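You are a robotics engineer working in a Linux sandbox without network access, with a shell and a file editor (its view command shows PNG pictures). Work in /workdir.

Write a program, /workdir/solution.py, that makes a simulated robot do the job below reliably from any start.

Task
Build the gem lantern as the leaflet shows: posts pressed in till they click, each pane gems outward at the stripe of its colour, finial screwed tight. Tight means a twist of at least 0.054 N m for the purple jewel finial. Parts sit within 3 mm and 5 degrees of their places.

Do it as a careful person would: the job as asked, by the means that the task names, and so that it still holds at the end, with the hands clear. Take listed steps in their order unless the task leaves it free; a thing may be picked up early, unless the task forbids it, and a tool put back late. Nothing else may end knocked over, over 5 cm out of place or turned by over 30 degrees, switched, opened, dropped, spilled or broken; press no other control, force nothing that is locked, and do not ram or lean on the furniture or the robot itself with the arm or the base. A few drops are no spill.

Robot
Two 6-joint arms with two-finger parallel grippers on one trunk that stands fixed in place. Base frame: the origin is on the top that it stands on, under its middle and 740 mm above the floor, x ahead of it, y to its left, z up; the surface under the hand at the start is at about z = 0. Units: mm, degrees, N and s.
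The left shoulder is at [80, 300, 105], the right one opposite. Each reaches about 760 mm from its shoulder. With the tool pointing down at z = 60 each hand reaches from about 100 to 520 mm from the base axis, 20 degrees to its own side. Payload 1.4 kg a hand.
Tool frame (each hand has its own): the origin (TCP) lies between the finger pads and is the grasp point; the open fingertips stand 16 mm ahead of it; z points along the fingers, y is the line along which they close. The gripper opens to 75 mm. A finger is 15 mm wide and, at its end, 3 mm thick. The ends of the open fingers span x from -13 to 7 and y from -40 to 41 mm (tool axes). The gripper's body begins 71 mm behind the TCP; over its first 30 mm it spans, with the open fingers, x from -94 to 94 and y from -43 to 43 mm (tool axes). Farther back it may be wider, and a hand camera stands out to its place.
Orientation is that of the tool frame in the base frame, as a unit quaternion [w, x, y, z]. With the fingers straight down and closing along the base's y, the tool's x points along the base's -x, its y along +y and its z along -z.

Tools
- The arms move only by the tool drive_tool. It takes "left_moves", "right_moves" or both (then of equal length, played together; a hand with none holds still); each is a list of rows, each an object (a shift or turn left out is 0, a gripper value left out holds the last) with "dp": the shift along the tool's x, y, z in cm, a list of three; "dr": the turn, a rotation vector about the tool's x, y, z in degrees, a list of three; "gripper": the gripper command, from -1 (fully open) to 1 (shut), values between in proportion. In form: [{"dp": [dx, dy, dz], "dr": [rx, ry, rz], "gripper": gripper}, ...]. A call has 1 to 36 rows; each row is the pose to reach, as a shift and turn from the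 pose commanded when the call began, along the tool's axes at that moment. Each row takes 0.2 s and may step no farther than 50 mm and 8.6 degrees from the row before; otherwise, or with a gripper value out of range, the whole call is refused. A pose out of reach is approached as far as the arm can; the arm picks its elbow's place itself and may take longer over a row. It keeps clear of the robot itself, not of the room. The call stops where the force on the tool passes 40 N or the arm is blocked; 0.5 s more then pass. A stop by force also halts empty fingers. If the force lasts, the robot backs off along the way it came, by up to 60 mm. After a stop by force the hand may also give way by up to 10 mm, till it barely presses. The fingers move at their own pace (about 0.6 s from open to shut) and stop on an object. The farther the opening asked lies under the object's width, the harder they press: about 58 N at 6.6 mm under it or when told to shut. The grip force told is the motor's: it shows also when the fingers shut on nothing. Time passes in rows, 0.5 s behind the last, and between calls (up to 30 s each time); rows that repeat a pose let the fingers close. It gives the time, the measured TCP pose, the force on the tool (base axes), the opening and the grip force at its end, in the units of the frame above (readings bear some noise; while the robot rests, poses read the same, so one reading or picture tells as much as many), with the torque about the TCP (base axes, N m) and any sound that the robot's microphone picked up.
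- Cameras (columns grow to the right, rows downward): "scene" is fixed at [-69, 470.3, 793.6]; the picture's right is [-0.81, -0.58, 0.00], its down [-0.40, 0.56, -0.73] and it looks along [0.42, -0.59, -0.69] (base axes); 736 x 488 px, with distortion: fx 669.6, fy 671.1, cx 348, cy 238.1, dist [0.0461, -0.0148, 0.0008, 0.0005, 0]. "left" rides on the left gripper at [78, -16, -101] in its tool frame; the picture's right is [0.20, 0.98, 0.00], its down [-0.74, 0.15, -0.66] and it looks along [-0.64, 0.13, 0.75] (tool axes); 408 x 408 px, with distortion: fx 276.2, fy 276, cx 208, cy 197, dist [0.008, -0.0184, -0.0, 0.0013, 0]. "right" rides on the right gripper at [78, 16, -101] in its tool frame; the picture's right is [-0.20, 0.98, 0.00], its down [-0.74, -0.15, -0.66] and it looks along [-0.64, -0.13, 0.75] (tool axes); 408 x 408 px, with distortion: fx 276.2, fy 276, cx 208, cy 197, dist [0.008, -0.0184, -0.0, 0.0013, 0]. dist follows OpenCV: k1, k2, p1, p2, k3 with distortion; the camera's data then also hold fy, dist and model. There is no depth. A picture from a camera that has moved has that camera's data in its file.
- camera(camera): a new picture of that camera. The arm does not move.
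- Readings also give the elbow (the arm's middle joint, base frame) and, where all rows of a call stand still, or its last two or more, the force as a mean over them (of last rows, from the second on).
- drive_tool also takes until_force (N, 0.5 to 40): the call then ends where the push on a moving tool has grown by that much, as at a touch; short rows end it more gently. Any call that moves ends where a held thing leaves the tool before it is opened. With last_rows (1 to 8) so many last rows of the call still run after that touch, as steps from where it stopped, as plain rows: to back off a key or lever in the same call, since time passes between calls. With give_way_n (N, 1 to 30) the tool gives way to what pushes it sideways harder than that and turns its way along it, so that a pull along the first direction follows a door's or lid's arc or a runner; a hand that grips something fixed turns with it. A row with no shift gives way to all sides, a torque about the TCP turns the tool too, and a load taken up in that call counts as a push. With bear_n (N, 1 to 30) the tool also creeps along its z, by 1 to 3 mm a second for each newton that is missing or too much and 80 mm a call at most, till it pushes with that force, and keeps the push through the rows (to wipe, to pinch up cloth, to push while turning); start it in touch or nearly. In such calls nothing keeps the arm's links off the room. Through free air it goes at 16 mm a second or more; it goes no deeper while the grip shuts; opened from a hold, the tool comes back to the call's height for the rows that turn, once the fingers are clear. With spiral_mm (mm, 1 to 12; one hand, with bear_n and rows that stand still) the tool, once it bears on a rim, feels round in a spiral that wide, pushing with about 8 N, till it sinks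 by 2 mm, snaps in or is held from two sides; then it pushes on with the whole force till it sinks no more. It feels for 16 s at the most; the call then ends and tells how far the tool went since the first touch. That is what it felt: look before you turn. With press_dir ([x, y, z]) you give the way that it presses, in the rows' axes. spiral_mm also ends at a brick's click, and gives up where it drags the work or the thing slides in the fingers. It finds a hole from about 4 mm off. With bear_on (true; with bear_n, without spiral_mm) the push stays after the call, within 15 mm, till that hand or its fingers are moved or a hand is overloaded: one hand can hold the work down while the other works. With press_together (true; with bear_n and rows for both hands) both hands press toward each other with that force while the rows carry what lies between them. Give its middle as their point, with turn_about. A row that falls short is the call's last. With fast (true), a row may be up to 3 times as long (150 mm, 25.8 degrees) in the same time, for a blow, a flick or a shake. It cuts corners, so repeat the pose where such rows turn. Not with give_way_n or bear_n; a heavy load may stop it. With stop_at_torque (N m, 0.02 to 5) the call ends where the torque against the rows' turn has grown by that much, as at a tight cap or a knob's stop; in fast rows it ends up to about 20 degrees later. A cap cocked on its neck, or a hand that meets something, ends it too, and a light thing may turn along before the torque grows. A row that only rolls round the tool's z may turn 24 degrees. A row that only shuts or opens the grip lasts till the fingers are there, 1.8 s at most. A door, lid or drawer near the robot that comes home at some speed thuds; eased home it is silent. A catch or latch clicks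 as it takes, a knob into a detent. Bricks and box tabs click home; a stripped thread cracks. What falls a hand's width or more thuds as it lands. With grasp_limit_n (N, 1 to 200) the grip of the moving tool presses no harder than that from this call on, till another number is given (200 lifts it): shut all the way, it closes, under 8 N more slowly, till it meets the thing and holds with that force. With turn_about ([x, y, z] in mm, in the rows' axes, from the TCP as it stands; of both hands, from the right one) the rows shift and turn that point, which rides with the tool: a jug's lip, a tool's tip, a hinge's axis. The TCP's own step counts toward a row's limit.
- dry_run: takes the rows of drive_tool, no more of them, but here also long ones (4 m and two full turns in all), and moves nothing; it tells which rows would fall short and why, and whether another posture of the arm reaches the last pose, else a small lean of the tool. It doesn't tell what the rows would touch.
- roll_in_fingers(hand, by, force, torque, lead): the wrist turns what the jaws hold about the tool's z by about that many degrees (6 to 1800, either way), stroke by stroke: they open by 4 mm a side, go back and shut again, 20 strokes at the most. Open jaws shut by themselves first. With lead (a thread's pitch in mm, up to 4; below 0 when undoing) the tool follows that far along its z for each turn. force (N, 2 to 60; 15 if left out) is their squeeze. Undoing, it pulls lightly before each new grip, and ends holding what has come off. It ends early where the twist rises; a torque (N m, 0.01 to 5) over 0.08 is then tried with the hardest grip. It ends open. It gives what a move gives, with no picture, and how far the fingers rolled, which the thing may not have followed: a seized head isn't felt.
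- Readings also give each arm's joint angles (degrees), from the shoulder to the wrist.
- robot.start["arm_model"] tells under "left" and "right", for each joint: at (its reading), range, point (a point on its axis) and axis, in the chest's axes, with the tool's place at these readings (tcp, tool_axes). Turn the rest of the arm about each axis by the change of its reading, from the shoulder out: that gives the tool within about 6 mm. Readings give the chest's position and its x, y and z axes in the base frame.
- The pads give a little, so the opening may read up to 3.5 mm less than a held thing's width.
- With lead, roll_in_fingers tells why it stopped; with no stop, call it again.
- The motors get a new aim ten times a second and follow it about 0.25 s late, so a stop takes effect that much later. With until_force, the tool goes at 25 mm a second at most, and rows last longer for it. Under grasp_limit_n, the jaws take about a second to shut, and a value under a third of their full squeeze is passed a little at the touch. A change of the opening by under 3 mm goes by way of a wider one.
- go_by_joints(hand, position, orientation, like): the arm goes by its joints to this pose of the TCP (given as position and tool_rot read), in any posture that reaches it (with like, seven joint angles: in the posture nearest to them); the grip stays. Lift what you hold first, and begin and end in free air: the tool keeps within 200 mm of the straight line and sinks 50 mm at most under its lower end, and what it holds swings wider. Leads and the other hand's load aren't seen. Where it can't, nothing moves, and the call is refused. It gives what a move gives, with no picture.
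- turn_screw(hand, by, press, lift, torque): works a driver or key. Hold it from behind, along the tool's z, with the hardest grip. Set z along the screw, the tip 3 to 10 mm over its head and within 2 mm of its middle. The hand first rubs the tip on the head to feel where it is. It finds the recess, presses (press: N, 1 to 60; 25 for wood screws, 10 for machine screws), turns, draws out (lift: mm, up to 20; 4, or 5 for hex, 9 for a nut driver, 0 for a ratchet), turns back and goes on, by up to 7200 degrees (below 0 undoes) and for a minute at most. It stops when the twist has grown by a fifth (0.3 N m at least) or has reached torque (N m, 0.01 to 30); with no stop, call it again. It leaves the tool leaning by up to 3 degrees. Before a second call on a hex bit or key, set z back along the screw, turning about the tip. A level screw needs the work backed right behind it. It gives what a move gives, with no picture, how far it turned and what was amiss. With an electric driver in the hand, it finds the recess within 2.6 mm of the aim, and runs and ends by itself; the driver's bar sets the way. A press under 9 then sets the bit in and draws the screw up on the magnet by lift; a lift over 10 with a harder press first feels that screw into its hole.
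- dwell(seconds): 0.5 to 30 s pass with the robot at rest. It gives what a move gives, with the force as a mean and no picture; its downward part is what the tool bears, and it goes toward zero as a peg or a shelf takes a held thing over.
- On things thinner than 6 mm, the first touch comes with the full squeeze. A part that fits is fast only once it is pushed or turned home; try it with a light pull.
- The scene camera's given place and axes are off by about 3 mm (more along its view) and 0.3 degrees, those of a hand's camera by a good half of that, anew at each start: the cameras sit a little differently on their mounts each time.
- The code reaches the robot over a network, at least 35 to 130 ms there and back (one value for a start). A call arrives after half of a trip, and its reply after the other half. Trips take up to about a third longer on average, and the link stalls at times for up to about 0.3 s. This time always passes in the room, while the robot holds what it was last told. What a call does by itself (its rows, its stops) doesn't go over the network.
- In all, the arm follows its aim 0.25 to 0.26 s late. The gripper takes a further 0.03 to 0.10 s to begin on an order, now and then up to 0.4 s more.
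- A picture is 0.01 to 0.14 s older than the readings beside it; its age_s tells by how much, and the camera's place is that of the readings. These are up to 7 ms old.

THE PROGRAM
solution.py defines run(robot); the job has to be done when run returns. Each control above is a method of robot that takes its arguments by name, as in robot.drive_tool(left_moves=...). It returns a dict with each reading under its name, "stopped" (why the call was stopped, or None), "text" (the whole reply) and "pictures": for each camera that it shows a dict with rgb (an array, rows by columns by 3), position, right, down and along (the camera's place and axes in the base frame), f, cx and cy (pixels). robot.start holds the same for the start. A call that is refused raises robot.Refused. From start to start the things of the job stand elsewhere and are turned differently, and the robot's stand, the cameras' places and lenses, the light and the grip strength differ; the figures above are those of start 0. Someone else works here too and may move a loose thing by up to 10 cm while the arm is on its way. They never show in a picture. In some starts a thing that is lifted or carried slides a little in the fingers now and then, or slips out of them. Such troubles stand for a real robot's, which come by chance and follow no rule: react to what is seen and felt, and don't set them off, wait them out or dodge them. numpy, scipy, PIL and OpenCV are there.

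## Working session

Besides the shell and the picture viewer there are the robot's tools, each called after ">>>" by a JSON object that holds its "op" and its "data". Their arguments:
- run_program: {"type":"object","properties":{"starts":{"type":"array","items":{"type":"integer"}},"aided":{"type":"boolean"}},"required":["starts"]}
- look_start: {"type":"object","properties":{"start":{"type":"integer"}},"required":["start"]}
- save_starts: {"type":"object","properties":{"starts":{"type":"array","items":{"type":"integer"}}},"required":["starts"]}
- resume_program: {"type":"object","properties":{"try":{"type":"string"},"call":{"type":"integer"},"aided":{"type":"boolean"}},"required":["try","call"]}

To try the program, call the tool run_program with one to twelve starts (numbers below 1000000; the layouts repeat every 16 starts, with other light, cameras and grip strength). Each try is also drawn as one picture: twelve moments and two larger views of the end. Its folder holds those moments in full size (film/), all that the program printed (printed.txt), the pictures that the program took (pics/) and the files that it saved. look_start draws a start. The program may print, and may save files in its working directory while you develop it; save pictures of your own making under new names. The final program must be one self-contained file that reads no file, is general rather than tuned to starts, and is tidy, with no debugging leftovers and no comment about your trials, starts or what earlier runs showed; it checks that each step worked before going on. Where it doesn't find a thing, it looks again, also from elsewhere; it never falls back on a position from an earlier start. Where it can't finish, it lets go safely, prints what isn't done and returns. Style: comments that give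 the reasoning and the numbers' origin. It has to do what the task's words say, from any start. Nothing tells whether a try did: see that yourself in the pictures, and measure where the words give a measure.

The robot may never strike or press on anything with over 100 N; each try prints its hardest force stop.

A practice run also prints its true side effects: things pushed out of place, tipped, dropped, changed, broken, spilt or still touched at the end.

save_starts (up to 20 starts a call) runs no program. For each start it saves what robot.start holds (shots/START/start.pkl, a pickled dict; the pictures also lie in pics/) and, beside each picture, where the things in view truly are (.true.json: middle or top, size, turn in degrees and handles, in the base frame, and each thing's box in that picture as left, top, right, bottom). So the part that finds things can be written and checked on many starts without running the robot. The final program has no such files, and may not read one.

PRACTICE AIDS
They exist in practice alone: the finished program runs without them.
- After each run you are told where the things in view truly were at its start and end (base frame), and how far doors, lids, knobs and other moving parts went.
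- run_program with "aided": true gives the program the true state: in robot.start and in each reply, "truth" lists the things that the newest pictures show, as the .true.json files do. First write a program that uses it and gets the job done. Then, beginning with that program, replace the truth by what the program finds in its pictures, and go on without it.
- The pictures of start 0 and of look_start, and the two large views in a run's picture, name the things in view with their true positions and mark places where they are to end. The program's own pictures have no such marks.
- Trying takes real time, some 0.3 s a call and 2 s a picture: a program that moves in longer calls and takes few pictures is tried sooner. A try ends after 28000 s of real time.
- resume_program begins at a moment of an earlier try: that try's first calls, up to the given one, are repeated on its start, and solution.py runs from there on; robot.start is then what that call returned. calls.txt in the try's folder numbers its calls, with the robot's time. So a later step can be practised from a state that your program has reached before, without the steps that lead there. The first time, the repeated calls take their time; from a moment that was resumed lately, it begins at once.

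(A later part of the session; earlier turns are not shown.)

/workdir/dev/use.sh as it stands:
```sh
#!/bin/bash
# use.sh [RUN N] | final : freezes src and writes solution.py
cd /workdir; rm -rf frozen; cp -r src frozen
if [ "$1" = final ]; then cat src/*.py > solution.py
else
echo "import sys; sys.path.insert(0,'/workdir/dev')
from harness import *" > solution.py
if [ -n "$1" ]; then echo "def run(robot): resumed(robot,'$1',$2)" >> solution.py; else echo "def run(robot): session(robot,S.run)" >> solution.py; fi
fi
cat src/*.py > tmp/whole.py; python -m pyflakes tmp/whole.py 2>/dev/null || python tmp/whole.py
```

```bash
cd /workdir && cat src/75_scout.py src/60_arm.py
```

```text
class Scout:
    """Looks: gets its bearings, finds the parts and measures them from close by."""

    def __init__(self, world, arms):
        self.world, self.arms = world, arms
        self.close_views = []  # those taken since a search began

    def viewpoint(self, hand, points, distance, swing, ignore=None):
        """The cost and the joint angles of a hand's best view of some points.

        The tool points at the first from about this distance, `swing` degrees round from the
        arm's side.
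        """
        world = self.world
        toward = points[0] - at(world.links(hand)[0])
        yaws, pitches, extra = grid(np.arange(-90, 91, 15), np.arange(-30, 61, 10), (0, 40, 90, 150))
        poses = hold(points[0], np.degrees(np.arctan2(toward[1], toward[0])) + yaws, pitches)
        at(poses)[:] -= (distance + extra)[:, None] * poses[:, :3, 2]
        joints = world.joints_for(hand, poses)
        cost = np.abs(yaws - swing) / 30 + np.abs(pitches) / 25 + extra / 30
        # Parts that are not found yet stand up to 75 mm high.
        usable = np.flatnonzero((joint_room(joints) > 4) & (at(poses)[:, 2] > 100))
        if len(usable):
            gaps = Obstacles(world, hand, other_parked=True).hand_gaps(joints[usable], FULL_OPEN)
            usable = usable[gaps.min(1) > min(distance / 4, 39)]
        if not len(usable):
            return np.inf, None
        others = [(part.shape, world.pose(part)) for part in world.known() if part is not ignore]
        for point in points:
            cost[usable] += 3 * (cast(others, point, at(poses[usable] @ world.mount[hand]) - point)[0] < 1)
        best = usable[cost[usable].argmin()]
        return cost[best], joints[best]

    def look_at(self, points, distance, swing=0, ignore=None, hands=HANDS):
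        """A picture by the hand that gets the best view, or None if neither gets one."""
        options = {hand: self.viewpoint(hand, points, distance, swing, ignore) for hand in hands}
        ways = {hand: norm(points[0] - at(self.world.tool(hand))) for hand in hands}
        for hand in sorted(hands, key=lambda hand: options[hand][0] + ways[hand] / 400):
            if options[hand][1] is not None:
                self.arms[OTHER[hand]].park()
                path = self.arms[hand].route(options[hand][1], FULL_OPEN)
                if path is not None:
                    self.arms[hand].follow(path, FULL_OPEN)
                    return self.world.look(hand)
        return None

    def close_ups(self, part, pose):
        """Pictures from two or three sides of a place where a part may be."""
        points = [carry(pose, part.shape.middle), carry(pose, [0, 0, 3])]
        for swing in (-45, 45, 0):
            picture = self.look_at(points, 90, swing, part)
            if picture:
                self.close_views.append(self.world.view(picture, without=part))
                yield picture

    def sweep(self):
        """Pictures of the whole table, with the raised arms swung to ever other sides."""
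        for heading in (ASIDE, 35, -75):
            for arm in self.arms.values():
                arm.park(heading)
            yield self.world.snap("scene")

    def survey(self, near):
        """Pictures by the hands, near places first, until each place on the table has shown twice.

        Once is not enough, as the pale candle differs little from the table.
        """
        world = self.world
        feet = at(np.array([world.pose(world.stand), *(world.links(hand)[0] for hand in HANDS)]))
        places = np.stack(grid(np.arange(feet[0, 0], BOARD_X[1] + 40, 40), range(-520, 401, 40), [40]), 1)
        places = places[norm((places[:, None] - feet)[..., :2]).min(1) > 95]  # not under the robot
        looks = np.zeros(len(places))
        while looks.min() < 2:
            k = np.where(looks < 2, norm(places - near) + 150 * looks, np.inf).argmin()
            picture = self.look_at([places[k]], 200, 45 if looks[k] else -45)
            aimed_at = norm(places - places[k]) < 60  # these count even if hidden, so that it ends
            looks += aimed_at
            if picture:
                view = world.view(picture)
                steep = unit(at(view.camera) - places)[:, 2] > 0.6  # a flat view smears the patches
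                looks += ~aimed_at & steep & shown(view, places, 25)
                yield picture

    def lookouts(self):
        """A picture of the table by each hand, from high enough to be safe wherever the board is."""
        for hand, arm in self.arms.items():
            arm.follow(joint_path([TUCKED, LOOKOUT])[0])
            yield self.world.snap(hand)
            arm.follow(joint_path([LOOKOUT, TUCKED])[0])

    def get_bearings(self):
        """Finds the board and what stands on it, and learns the errors of both arms there."""
        world = self.world
        self.expect_kit()
        found = self.find_board(Picture("scene", world.robot.start["pictures"]["scene"]))
        for hand, arm in self.arms.items():
            start = world.joints[hand]
            arm.follow(joint_path([start, raised(start, 20), TUCKED])[0], FULL_OPEN)
        if not found:
            # The hands look first: no arm may swing aside before the side wall's place is known.
            found = any(map(self.find_board, self.lookouts()))
            world.plinth_hidden = not any(map(self.find_board, self.sweep()))
            if world.plinth_hidden and not found:
                raise Stuck("the plinth is nowhere to be seen on its board")
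        self.check_plinth()
        world.plinth.built = True
        # Until it is seen, the leaflet is taken to stand as near behind the board as it can.
        world.put(world.leaflet, shift(BOARD_X[1] + 20, 0, 0), np.zeros(6))
        views = [view for hand in HANDS for view in self.calibrate(hand)]
        hues = unit([sum(face_hue(view, pose) for view in views) for pose in HOLDERS])
        self.fill_holders(max(itertools.permutations(STRIPE_YAW), key=lambda colours: np.sum(
            hues * unit([PAINT_TONE[PAINTS.index(colour + " gems"), 1:] for colour in colours]))))
        self.find_leaflet()

    def expect_kit(self):
        """Expects the parts for which the board has places; each is looked at before it is taken."""
        world = self.world
        world.put(world.plinth, shift(0, 0, PLINTH_TOP), [0.3, 0.3, 0, 0, 0, 0.1])
        for post, y in zip(world.posts, RACK_Y):
            world.put(post, shift(RACK_X, y, RACK_TOP), [0.7, 0.7, 0.1, 0.3, 0.3, 1.5])
        self.fill_holders(STRIPE_YAW)

    def fill_holders(self, colours):
        for colour, pose in zip(colours, HOLDERS):
            self.world.put(self.world.panes[colour], pose, [1, 1, 0.1, 0.1, 1.5, 0.7])

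    def find_board(self, picture):
        """Tells whether a picture shows the plinth on its board, and places the robot by them."""
        world = self.world
        rough, before = plinth_in(picture, world.camera(picture)), world.belief()
        if rough is None:
            return False
        stand = world.pose(world.plinth) @ inv(rough) @ world.pose(world.stand)
        world.put(world.stand, stand, [20, 20, 0, 0, 0, 3])
        if all((world.measure(picture, part) or 0) > 0.65 for part in (world.plinth, None)):
            return True
        world.return_to(before)
        return False

    def calibrate(self, hand):
        """Views of the plinth from several sides, and of the panes, teach the world an arm's errors.

        If the plinth was moved meanwhile, they have taught it wrong ones.
        """
        world = self.world
        panes = np.array([HOLDER_X, SIDE[hand] * 250, 60])
        for _ in range(3):
            before, middle, views = world.belief(), at(world.pose(world.plinth)), []
            for point, distance, swing in ((middle, 220, 0), (middle, 150, 50), (middle, 130, -50),
                                           (panes, 170, 0)):
                picture = self.look_at([point], distance, swing, world.plinth, [hand])
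                views += [world.view(picture)] if picture else []
            self.arms[hand].park()
            views.append(world.view(world.look("scene")))
            if not world.plinth_gone and norm(at(world.pose(world.plinth)) - middle) < 3:
                return views
            world.return_to(before)
            self.check_plinth()
        raise Stuck(f"the {hand} hand's pictures don't agree with the scene's")

    def find_leaflet(self):
        """The leaflet stands somewhere behind the board, within reach of the wrists."""
        best = Fit(DOUBTFUL, 0, self.world.pose(self.world.leaflet), None)
        self.world.forget(self.world.leaflet)
        for picture in self.sweep():
            view = self.world.view(picture)
            best = ranked([best, *(fit(view, LEAFLET, shift(x, y, 0), spread_of(15, 20, 0, 0, 0, 5))
                                   for x, y in zip(*grid((200, 255), range(-150, 151, 50))))])[0]
            if best.share > 0.65:
                break
        self.world.put(self.world.leaflet, best.pose, np.zeros(6))

    def check_plinth(self):
        """Makes sure where the plinth is; whatever stands on it goes along. Returns the picture."""
        world = self.world
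        picture = world.look("scene")
        if not world.plinth_gone:
            return picture
        last = world.pose(world.plinth)
        for picture in self.survey(at(last)) if world.plinth_hidden else self.sweep():
            before, tries = world.belief(), []
            for x, y, yaw in zip(*grid(range(-100, 101, 25), range(-100, 101, 25), (0, -25, 25))):
                if np.hypot(x, y) < 115:
                    world.put(world.plinth, shift(x, y, 0) @ last @ yawed(yaw), [10, 10, 1, 1, 1, 10])
                    tries.append((world.measure(picture, world.plinth) or 0, world.pose(world.plinth)))
                    world.return_to(before)
            share, pose = max(tries, key=lambda one: one[0])
            if share > 0.75:
                world.put(world.plinth, pose, [1.5, 1.5, 1, 1, 1, 1])
                world.plinth_gone = False
                return world.look("scene")
        raise Stuck("the plinth is nowhere to be seen")

    def check_loose_parts(self, needed):
        """Makes sure where the parts are that lie about: somebody may have moved one."""
        world = self.world
        picture = self.check_plinth()
        loose = [part for part in (world.roof, world.candle, world.finial)
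                 if not part.built and not part.base]
        for part in loose:
            if part in world.known():
                share = world.track(picture, part)
                if share is not None and share < 0.4:
                    part.hint = spot_of(world, part)
                    world.forget(part)
        for part in dict.fromkeys([*loose, needed]):
            if part not in world.known():
                self.find(part)
                part.hint = None

    def sightings(self, part, near):
        """Sightings in the scene's pictures, then in those of the hands."""
        yield from sightings_in(map(self.world.view, self.sweep()), part)
        # A part that was moved by up to 10 cm mostly shows in the close-ups of its old place.
        yield from sightings_in(list(self.close_views), part)
        yield from sightings_in(map(self.world.view, self.survey(near)), part)

    def find(self, part):
        """Searches for a part, at its hint first. Each place is examined twice at the most."""
        near, self.close_views = np.zeros(3), []
        if part.hint:
            pose = self.world.place(part.hint)
            if self.confirm(part, pose, part.hint.base):
                return
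            near = at(pose)
        tried = []
        for sighting in self.sightings(part, near):
            place = carry(sighting.pose, part.shape.bulk)
            if sum(norm(place - old) < 25 for old in tried) < 1 + (sighting.merit > CLEAR):
                tried.append(place)
                if self.examine(part, sighting.pose):
                    return
        raise Stuck(f"the {part.name} is nowhere to be seen")

    def confirm(self, part, pose, base):
        """Tells whether a part is at about a pose after all, and believes so if it is."""
        world = self.world
        world.put(part, pose, [2, 2, 2, 2, 2, 5], base)
        shares = []
        for picture in self.close_ups(part, pose):
            shares += filter(None, [world.track(picture, part)])
            if len(shares) == 2 or min(shares, default=1) < 0.45:
                break
        if shares and np.mean(shares) > 0.66:
            return True
        world.forget(part)
        return False

    def examine(self, part, rough):
        """Works out from close by whether a part is there and how it lies; believes so if it is.

        A fit counts once another view bears it out. That one may show only half of the edges, as
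        glossy faces take on the colour of what they mirror.
        """
        world = self.world
        place, fits = carry(rough, part.shape.bulk), []
        for picture in self.close_ups(part, rough):
            view = world.view(picture)
            pairs = [(old, refit(view, part.shape, old)) for old in fits[:12]]
            if pairs:
                old, new = max(pairs, key=lambda pair: pair[0].merit + pair[1].merit)
                if old.merit + new.merit > 2 * CLEAR and all(
                        one.merit > DOUBTFUL and one.share > 0.5 for one in (old, new)):
                    world.put(part, new.pose, [1.5, 1.5, 1, 2, 2, 4])
                    return True
            patches = [patch for patch in patches_in(view, part) if 8 < norm((patch - place)[:2]) < 40]
            for patch in (place, *patches[:1]):
                fits = ranked(fits + fits_at(view, part, patch))
        return False


# ---------------------------------------------------------------- moving an arm

class Stuck(Exception):
    """A step could not be done."""


class Lost(Exception):
    """A part is not where it was believed to be."""

    def __init__(self, part):
        super().__init__(f"lost the {part.name}")
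        self.part = part


# N m per degree, from pressing a fingertip on the plinth: a stiff shoulder and a soft wrist.
JOINT_STIFFNESS = np.radians([400, 400, 400, 10, 10, 10])
MM_PER_DEGREE = np.array([7, 7, 6, 4, 3, 2.5])  # roughly how far each joint moves the hand
CALL_ROWS, ROW_MM, ROW_DEGREES = 36, 32.0, 7.5  # drive_tool allows 36 rows of 50 mm and 8.6 degrees


def eased(count):
    """Fractions of the way for `count` rows that start and end slowly."""
    return (1 - np.cos(np.linspace(0, np.pi, count + 1)[1:])) / 2


def joint_path(corners):
    """Joint angles through some corners, about 9 mm of the hand's way apart, and that way."""
    corners = np.array(corners)
    run = np.r_[0, np.cumsum(norm(np.diff(corners, axis=0) * MM_PER_DEGREE) + 1e-6)]
    along = np.linspace(0, run[-1], int(run[-1] / 9) + 3)
    return np.stack([np.interp(along, run, column) for column in corners.T], 1), along


def raised(joints, by):
    """A posture with the hand higher up, by about 5 mm for each unit, within the joints' ranges."""
    return np.clip(joints - by * np.array([0, 0.8, 0.1, 0.3, 0, 0]), *(JOINT_RANGE + [3, -3]).T)


def detours(start, goal):
    """Corners of random ways, for a hand that is hemmed in from above as well."""
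    chance = np.random.default_rng(0)
    for _ in range(150):
        corners = [start, (start + goal) / 2, goal] + chance.normal(0, [12, 5, 8, 8, 3, 3], (3, 6))
        yield raised(corners, chance.uniform(0, [[8], [30], [8]]))


class Arm:
    """Moves one hand to true poses, by way of the errors that the world has learned."""

    def __init__(self, world, hand):
        self.world, self.hand = world, hand
        self.aim = world.told[hand]  # the commanded pose, from which rows count
        self.heard = ""

    def pose(self):
        return self.world.tool(self.hand)

    def width(self):
        return self.world.width[self.hand]

    def load(self):
        return next((part for part in self.world.parts if part.hand == self.hand), None)

    def force(self):
        reply = self.world.reply
        force = reply.get(self.hand + "_mean force", reply[self.hand + "_contact_force"])
        return self.world.pose(self.world.stand)[:3, :3] @ force

    def drive(self, aims, width=None, touching=False, **options):
        """Sends commanded poses as rows; returns why it was stopped, if it was.

        In free air the command is taken to be where the hand came to rest, so that the next move
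        also makes up for what friction held back. While touching, the two differ on purpose.
        """
        stopped, short = None, False
        for first in range(0, len(aims), CALL_ROWS):
            steps = inv(self.aim) @ np.array(aims[first:first + CALL_ROWS])
            rows = [{"dp": (at(step) / 10).tolist(), "dr": rotvec(step).tolist()} for step in steps]
            if width is not None:
                rows[0]["gripper"] = float(np.clip(1 - 2 * width / FULL_OPEN, -1, 1))
            try:
                reply = self.world.robot.drive_tool(**{self.hand + "_moves": rows}, **options)
            except self.world.robot.Refused as refusal:
                raise Stuck(f"a move was refused: {refusal}") from None
            self.world.hear(reply)
            self.heard += str(reply.get("heard", ""))
            stopped = reply["stopped"]
            self.aim = self.aim @ steps[-1]
            # Close to the robot's body, the controller may end a move early without calling it a stop.
            short = "out of reach" in reply["text"] and norm(at(self.aim - self.world.told[self.hand])) > 10
            if stopped or short:
                break
        self.world.moved(self.hand, touching)
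        if stopped or short or not touching:
            self.relax()
        if self.load() and self.width() < self.load().grip.width * 0.6:
            raise Lost(self.load())
        if short or (stopped and not touching):
            raise Stuck(f"the {self.hand} hand was stopped on its way")
        return stopped

    def relax(self):
        self.aim = self.world.told[self.hand]

    def grip(self, width, squeeze=None, touching=False, rows=3):
        options = {} if squeeze is None else {"grasp_limit_n": squeeze}
        self.drive([self.aim] * rows, width, touching, **options)

    def set_down(self):
        """Lowers the held part straight down until it touches something."""
        part = self.load()
        height = carry(self.world.pose(part), part.shape.corners)[:, 2].min()
        self.drive(self.rows_to(shift(-height * UP) @ self.aim, 5), touching=True, until_force=8)

    def aim_for(self, pose, force=(0, 0, 0), point=None):
        """The command that puts the tool at a true pose while it exerts a force at a point."""
        joints = self.world.joints_for(self.hand, pose)
        if joint_room(joints) < -1:
            raise Stuck(f"the {self.hand} hand can't reach {at(pose).round()}")
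        frames = self.world.links(self.hand, joints)
        point = at(pose) if point is None else point
        mirror = -SIDE[self.hand]
        axes = ((2, mirror), (1, 1), (1, 1), (1, 1), (0, mirror), (2, mirror))
        effort = [sign * frame[:3, axis] @ np.cross(point - at(frame), force) / 1000
                  for frame, (axis, sign) in zip(frames, axes)]
        return forward(self.hand, joints + effort / JOINT_STIFFNESS)

    def reachable(self, pose):
        """The pose, tipped outward about the fingertips as far as it takes to get that high."""
        tip = carry(pose, [0, 0, 2 * PAD])
        axis = unit(np.cross(tip - at(self.world.links(self.hand)[0]), UP))
        for angle in range(0, 40, 2):
            tipped = pivot(tip, turn(axis * angle)) @ pose
            if joint_room(self.world.joints_for(self.hand, tipped)) > 0.5:
                return tipped
        return pose

    def rows_to(self, goal, step, start=None):
        """Commands along a straight line, about `step` mm a row at the most."""
        start = self.aim if start is None else start
        way, spin = at(goal) - at(start), rotvec(goal @ inv(start))
        count = int(max(norm(way) / step, norm(spin) / ROW_DEGREES) * np.pi / 2) + 1
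        return [shift(way * t) @ pivot(at(start), turn(spin * t)) @ start for t in eased(count)]

    def line(self, pose, step=18.0, width=None, touching=False, **options):
        """Moves straight to a pose and rests there for two rows, for a steady picture and force."""
        rows = self.rows_to(self.aim_for(pose), step)
        return self.drive(rows + rows[-1:] * 2, width, touching, **options)

    def settle(self, pose, point=(0, 0, 0), within=0.35):
        """Repeats a move in free air until friction leaves a point of the tool close enough."""
        for _ in range(4):
            self.line(pose)
            if norm(carry(self.pose(), point) - carry(pose, point)) < within:
                break

    def low_ways(self, start, goal):
        """Corners of ways that only lift the hand over a stretch, the lowest first."""
        stations = np.linspace(0, 1, 5)
        poses = self.world.links(self.hand, start + np.outer(stations, goal - start))[-1]
        ways = []
        for lift in (15, 30, 50, 75, 105, 140):
            corners = self.world.joints_for(
                self.hand, np.array([self.reachable(shift(UP * lift) @ pose) for pose in poses]))
            for first, last in itertools.combinations_with_replacement(range(5), 2):
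                if joint_room(corners[[first, last]]).min() > 0:
                    ways.append((lift * (1 + stations[last] - stations[first]), corners[[first, last]]))
        return [corners for _, corners in sorted(ways, key=lambda way: way[0])]

    def ways(self, start, goal):
        """Corners of ever higher ways. A load goes low and level, where a fall does least harm."""
        yield []
        if self.load():
            yield from self.low_ways(start, goal)
        for by in (5, 10, 16, 24, 34):
            yield [raised((start + goal) / 2, by)]
            yield [raised(start, by), raised(goal, by)]
        for by in (0, 12):
            yield [raised(start, by), np.r_[start[0], TUCKED[1:]], np.r_[goal[0], TUCKED[1:]],
                   raised(goal, by)]
        yield [TUCKED]

    def route(self, goal, width):
        """The first way through joint space that keeps well clear, else the best free one, else None."""
        start = self.world.joints[self.hand]
        obstacles = Obstacles(self.world, self.hand)
        part = self.load()
        outline = outline_balls(part.shape) if part else None

        def gaps(path):
            gap = obstacles.hand_gaps(path, width)
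            if part:
                poses = self.world.links(self.hand, path)[-1] @ inv(self.world.grasp(part))
                gap = np.c_[gap, obstacles.gaps(poses, outline)]
            return gap

        first, last = gaps(np.array([start, goal]))
        best = -np.inf, None
        last_resort = itertools.takewhile(lambda _: best[1] is None, detours(start, goal))
        for vias in itertools.chain(self.ways(start, goal), last_resort) if last.min() > 0 else []:
            path, along = joint_path([start, *vias, goal])
            gap = gaps(path)
            # 20 mm from each thing, unless the way has to begin or end nearer to that one.
            wanted = np.minimum(np.add.outer(along / 12, first), np.add.outer(along[::-1] / 12, last))
            spare = (gap - np.minimum(wanted - 2, 20)).min()
            if spare > best[0] and (gap >= np.minimum(np.minimum(first, last) - 4, 3)).all():
                best = spare, path
            if spare >= 0:
                break
        return best[1]

    def travel(self, goal, width=None):
        """Goes through free air to a true pose or to joint angles."""
        if np.ndim(goal) == 2:
            goal = inverse(self.hand, self.aim_for(goal))
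        path = self.route(goal, max(self.width(), width or 0))
        if path is None:
            raise Stuck(f"the {self.hand} hand finds no clear way")
        self.follow(path, width)

    def follow(self, path, width=None):
        """Plays a way through joint space as rows that speed up and slow down gently."""
        poses = forward(self.hand, path)
        steps = inv(poses[:-1]) @ poses[1:]
        rows = np.r_[0, np.cumsum(np.max([norm(at(steps)) / ROW_MM, norm(rotvec(steps)) / ROW_DEGREES,
                                          np.abs(np.diff(path, axis=0)).max(1) / 10], 0) + 1e-6)]
        speeds = np.r_[0.3, 0.65, np.ones(max(int(rows[-1]) - 1, 0)), 0.7, 0.4, 0.15]
        marks = np.cumsum(speeds) / speeds.sum() * rows[-1]
        aims = list(forward(self.hand, np.stack([np.interp(marks, rows, c) for c in path.T], 1)))
        self.drive(aims + aims[-1:] * 2, width)

    def park(self, heading=ASIDE):
        joints = parked(self.world, self.hand, heading)
        if np.abs(self.world.joints[self.hand] - joints).max() > 3:
            self.travel(joints)
```

```bash
cd /workdir && dev/use.sh final && cp solution.py tmp/solution_054.py && md5sum solution.py && wc -l solution.py && awk 'length>110{print FILENAME": "FNR}' solution.py; python -m pyflakes solution.py; grep -n -i "truth\|open(\|import os\|pickle\|start [0-9]\|trial\|debug\|earlier run\|TODO" solution.py; grep -n "print(" solution.py; ls runs | sed 's/.*start//' | sort -n | uniq | tr '\n' ' '
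```

```text
3fd37660cd3b124c8680256c5e338b20  solution.py
2433 solution.py
2377:                print(f"{lost}; looking for it".capitalize())
2379:                print(str(stuck).capitalize())
2405:            print(f"The finial bears a twist of {Screw(world, self.arms).run():.2f} N m")
2422:                print(str(stuck).capitalize())
2430:        print(f"Gave up: {stuck}")
2433:    print("Not done: " + ", ".join(missing) if missing else "Done: the lantern is built")
0 1 2 3 4 5 6 7 8 9 10 11 12 13 14 15 19 20 22 32 37 38 45 48 49 50 51 52 53 54 58 59 61 64 68 69 70 76 77 80 84 85 86 87 93 99 100 102 103 104 105 106 107 108 109 110 111 112 113 114 115 116 117 118 122 123 124 126 127 128 129 130 131 132 133 134 135 136 137 138 139 140 141 142 143 147 148 149 150 151 152 153 154 155 156 157 158 159 160 161 162 163 164 165 166 167 168 169 170 171 172 173 174 175 203 207 209 223 234 237 244 245 282 291 302 304 308 310 318 334 350 364 373 1008 1009 1010 1011 1012 1013 1014 1015 1016 1017 1018 1019 1020 1021 1022 1023 python3.13: No module named pyflakes
```

```bash
cd /workdir && python3 - <<'E'
import ast,builtins,collections
src=open('solution.py').read(); t=ast.parse(src)
defs=set(); 
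for n in t.body:
    if isinstance(n,(ast.FunctionDef,ast.ClassDef)): defs.add(n.name)
    elif isinstance(n,ast.Assign):
        for x in n.targets:
            for y in ast.walk(x):
                if isinstance(y,ast.Name): defs.add(y.id)
    elif isinstance(n,(ast.Import,ast.ImportFrom)):
        for a in n.names: defs.add(a.asname or a.name)
loads=collections.Counter(n.id for n in ast.walk(t) if isinstance(n,ast.Name) and isinstance(n.ctx,ast.Load))
stores={n.id for n in ast.walk(t) if isinstance(n,ast.Name) and isinstance(n.ctx,ast.Store)}|{a.arg for a in ast.walk(t) if isinstance(a,ast.arg)}|{n.name for n in ast.walk(t) if isinstance(n,(ast.FunctionDef,ast.ExceptHandler))}
print('unused top',[d for d in defs if not loads[d]])
print('undefined',[l for l in loads if l not in defs|stores and not hasattr(builtins,l)])
attrs=collections.Counter(n.attr for n in ast.walk(t) if isinstance(n,ast.Attribute) and isinstance(n.ctx,ast.Load))
print('unused methods',[m.name for c in t.body if isinstance(c,ast.ClassDef) for m in c.body if isinstance(m,ast.FunctionDef) and not attrs[m.name] and m.name!='__init__'])
print('unused attrs',{n.attr for n in ast.walk(t) if isinstance(n,ast.Attribute) and isinstance(n.ctx,ast.Store) and not attrs[n.attr]})
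E
grep -n "attach(" solution.py; cat src/90_screw.py
```

```text
unused top []
undefined []
unused methods []
unused attrs set()
676:    def attach(self, part, hand, grasp, sigma):
1922:        world.attach(part, arm.hand, self.grasp @ inv(error), [0.6, 0.3, 0.6, 0.5, 0.8, 0.7])
# ---------------------------------------------------------------- screwing the finial down

class Screw:
    """Turns the finial clockwise, stroke by stroke, about the stud.

    No upright hand reaches that high, so the leaning hand goes round the stud as a whole.
    """

    # With a squeeze of 20 N the pads slip at about 0.25 N m, well before the lantern would turn.
    # The twist readings scatter by 0.025 N m, so twice the 0.054 N m that is asked has to show.
    SQUEEZE, TIGHT = 20, 0.11

    def __init__(self, world, arms):
        self.world, self.finial = world, world.finial
        _, hand, self.pitch, self.yaws = max(self.strokes(), key=lambda stroke: stroke[0],
                                             default=(0, None, 0, []))
        if len(self.yaws) < 5:
            raise Stuck("neither hand can turn the finial")
        self.arm = arms[hand]
        arms[OTHER[hand]].park()

    def seat(self):
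        return self.world.pose(self.world.roof) @ shift(0, 0, KNOB_TOP)

    def gap(self):
        """How far the finial still stands above the roof's knob."""
        return at(self.world.pose(self.finial))[2] - at(self.seat())[2]

    def tools(self, yaws, pitch, gap):
        return hold(at(self.seat()) + UP * (JEWEL + gap), np.asarray(yaws), pitch)

    def strokes(self):
        """For each hand and pitch, runs of yaws that are in reach and clear, each with its merit."""
        world = self.world
        for hand, pitch in itertools.product(HANDS, range(0, 61, 5)):
            toward = at(self.seat()) - at(world.links(hand)[0])
            swings = np.arange(105, -106, -ROW_DEGREES)
            yaws = np.degrees(np.arctan2(toward[1], toward[0])) + swings
            low, high = (world.joints_for(hand, self.tools(yaws, pitch, gap)) for gap in (0, THREAD + 4))
            clear = np.minimum(joint_room(low), joint_room(high)) > 3
            if clear.any():
                obstacles = Obstacles(world, hand, [self.finial], other_parked=True)
                clear[clear] = obstacles.hand_gaps(low[clear], GRIPS["finial"].opening).min(1) > 3
            for first, count in itertools.product(range(len(yaws)), range(5, 18, 2)):
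                run = slice(first, first + count)
                if clear[run].sum() == count:
                    yield count - pitch / 5 - abs(swings[run].mean()) / 30, hand, pitch, yaws[run]

    def aims(self, yaws, push=0.0):
        tools = self.tools(yaws, self.pitch, np.clip(self.gap(), 0, THREAD))
        return [self.arm.aim_for(tool, -push * UP, at(self.seat())) for tool in tools]

    def sight(self):
        share = self.world.track(self.world.look(self.arm.hand), self.finial)
        off = norm((at(self.world.pose(self.finial)) - at(self.seat()))[:2])
        if (share is not None and share < 0.4) or off > 4:
            raise Lost(self.finial)

    def take(self):
        self.arm.grip(0, self.SQUEEZE, touching=True, rows=1)

    def go_back(self):
        """Opens the fingers and returns to the stroke's start; notes how far the finial was turned."""
        world, arm = self.world, self.arm
        turned = max(wrap(self.yaws[0] - yaw_of(arm.pose() @ about(1, self.pitch - 180.0))), 0)
        aims = self.aims(np.linspace(self.yaws[0] - turned, self.yaws[0], int(turned / ROW_DEGREES) + 2))
        arm.drive([arm.aim] + arm.rows_to(aims[0], 6) + aims[1:] + aims[-1:] * 2, 36, touching=True)
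        arm.relax()
        gap = max(self.gap() - THREAD_PITCH * turned / 360, 0)
        yaw = yaw_of(inv(self.seat()) @ world.pose(self.finial)) - turned
        pose = lifted(self.seat() @ yawed(yaw), gap)
        world.put(self.finial, pose, [0.3, 0.3, 0.5, 0.5, 0.5, 10], world.roof)

    def stroke(self):
        """One stroke; tells whether it met resistance. A light push keeps the roof from lifting."""
        self.take()
        aims = self.aims(self.yaws, 2.5)
        stopped = self.arm.drive(self.arm.rows_to(aims[0], 6) + aims[1:] + aims[-1:], touching=True,
                                 stop_at_torque=0.13)
        resisted = bool(stopped) or self.twist() > 0.15
        if self.arm.width() < GRIPS["finial"].width - 6:
            raise Lost(self.finial)
        self.go_back()
        return resisted

    def twist(self):
        return self.world.reply[self.arm.hand + "_ft_torque"][2]

    def twists(self, span):
        """Turns on in small steps and yields the twist at each, as a mean of several readings."""
        for aim in self.aims(self.yaws[0] - np.arange(5, span + 1, 5), 2.5 if self.arm.width() < 30 else 0):
            readings = []
            for _ in range(4):
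                self.arm.drive(self.arm.rows_to(aim, 6), touching=True)
                readings.append(self.twist())
            yield np.mean(readings)

    def holding_twist(self):
        """The twist that the finial bears, beyond what the same turn reads with open fingers."""
        idle = np.mean(list(self.twists(15)))
        self.go_back()
        self.take()
        twists = [0.0]
        for twist in self.twists(min(self.yaws[0] - self.yaws[-1], 45)):
            twists.append(twist - idle)
            if min(twists[-2:]) > self.TIGHT:
                break
        self.go_back()
        return min(twists[-2:])

    def run(self):
        """Returns the twist that the finial was seen to bear."""
        world, arm = self.world, self.arm
        arm.travel(arm.reachable(self.tools(self.yaws[0], self.pitch, 36)), GRIPS["finial"].opening)
        try:
            self.sight()
            arm.line(self.tools(self.yaws[0], self.pitch, self.gap()), 10)
            span = self.yaws[0] - self.yaws[-1]
            stalls = 0
            # Twice the strokes that the thread needs, as the pads lose part of each turn.
            for count in range(int(2 * 360 * THREAD / THREAD_PITCH / span)):
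                if count % 3 == 0:
                    self.sight()
                stalls = stalls + 1 if self.stroke() else 0
                # While a gap still shows, a single stop is only the friction in the wrist.
                if stalls >= (1 if self.gap() < 1.5 else 3) or (self.gap() < 0.3 and count % 3 == 2):
                    twist = self.holding_twist()
                    if twist > self.TIGHT:
                        return twist
            raise Stuck("the finial doesn't get tight")
        except Lost:
            self.finial.hint = spot_of(world, self.finial)
            world.forget(self.finial)
            raise
        finally:
            arm.grip(GRIPS["finial"].opening, touching=True)
            arm.relax()
            arm.line(arm.reachable(shift(UP * 36) @ arm.pose()), 10)
```

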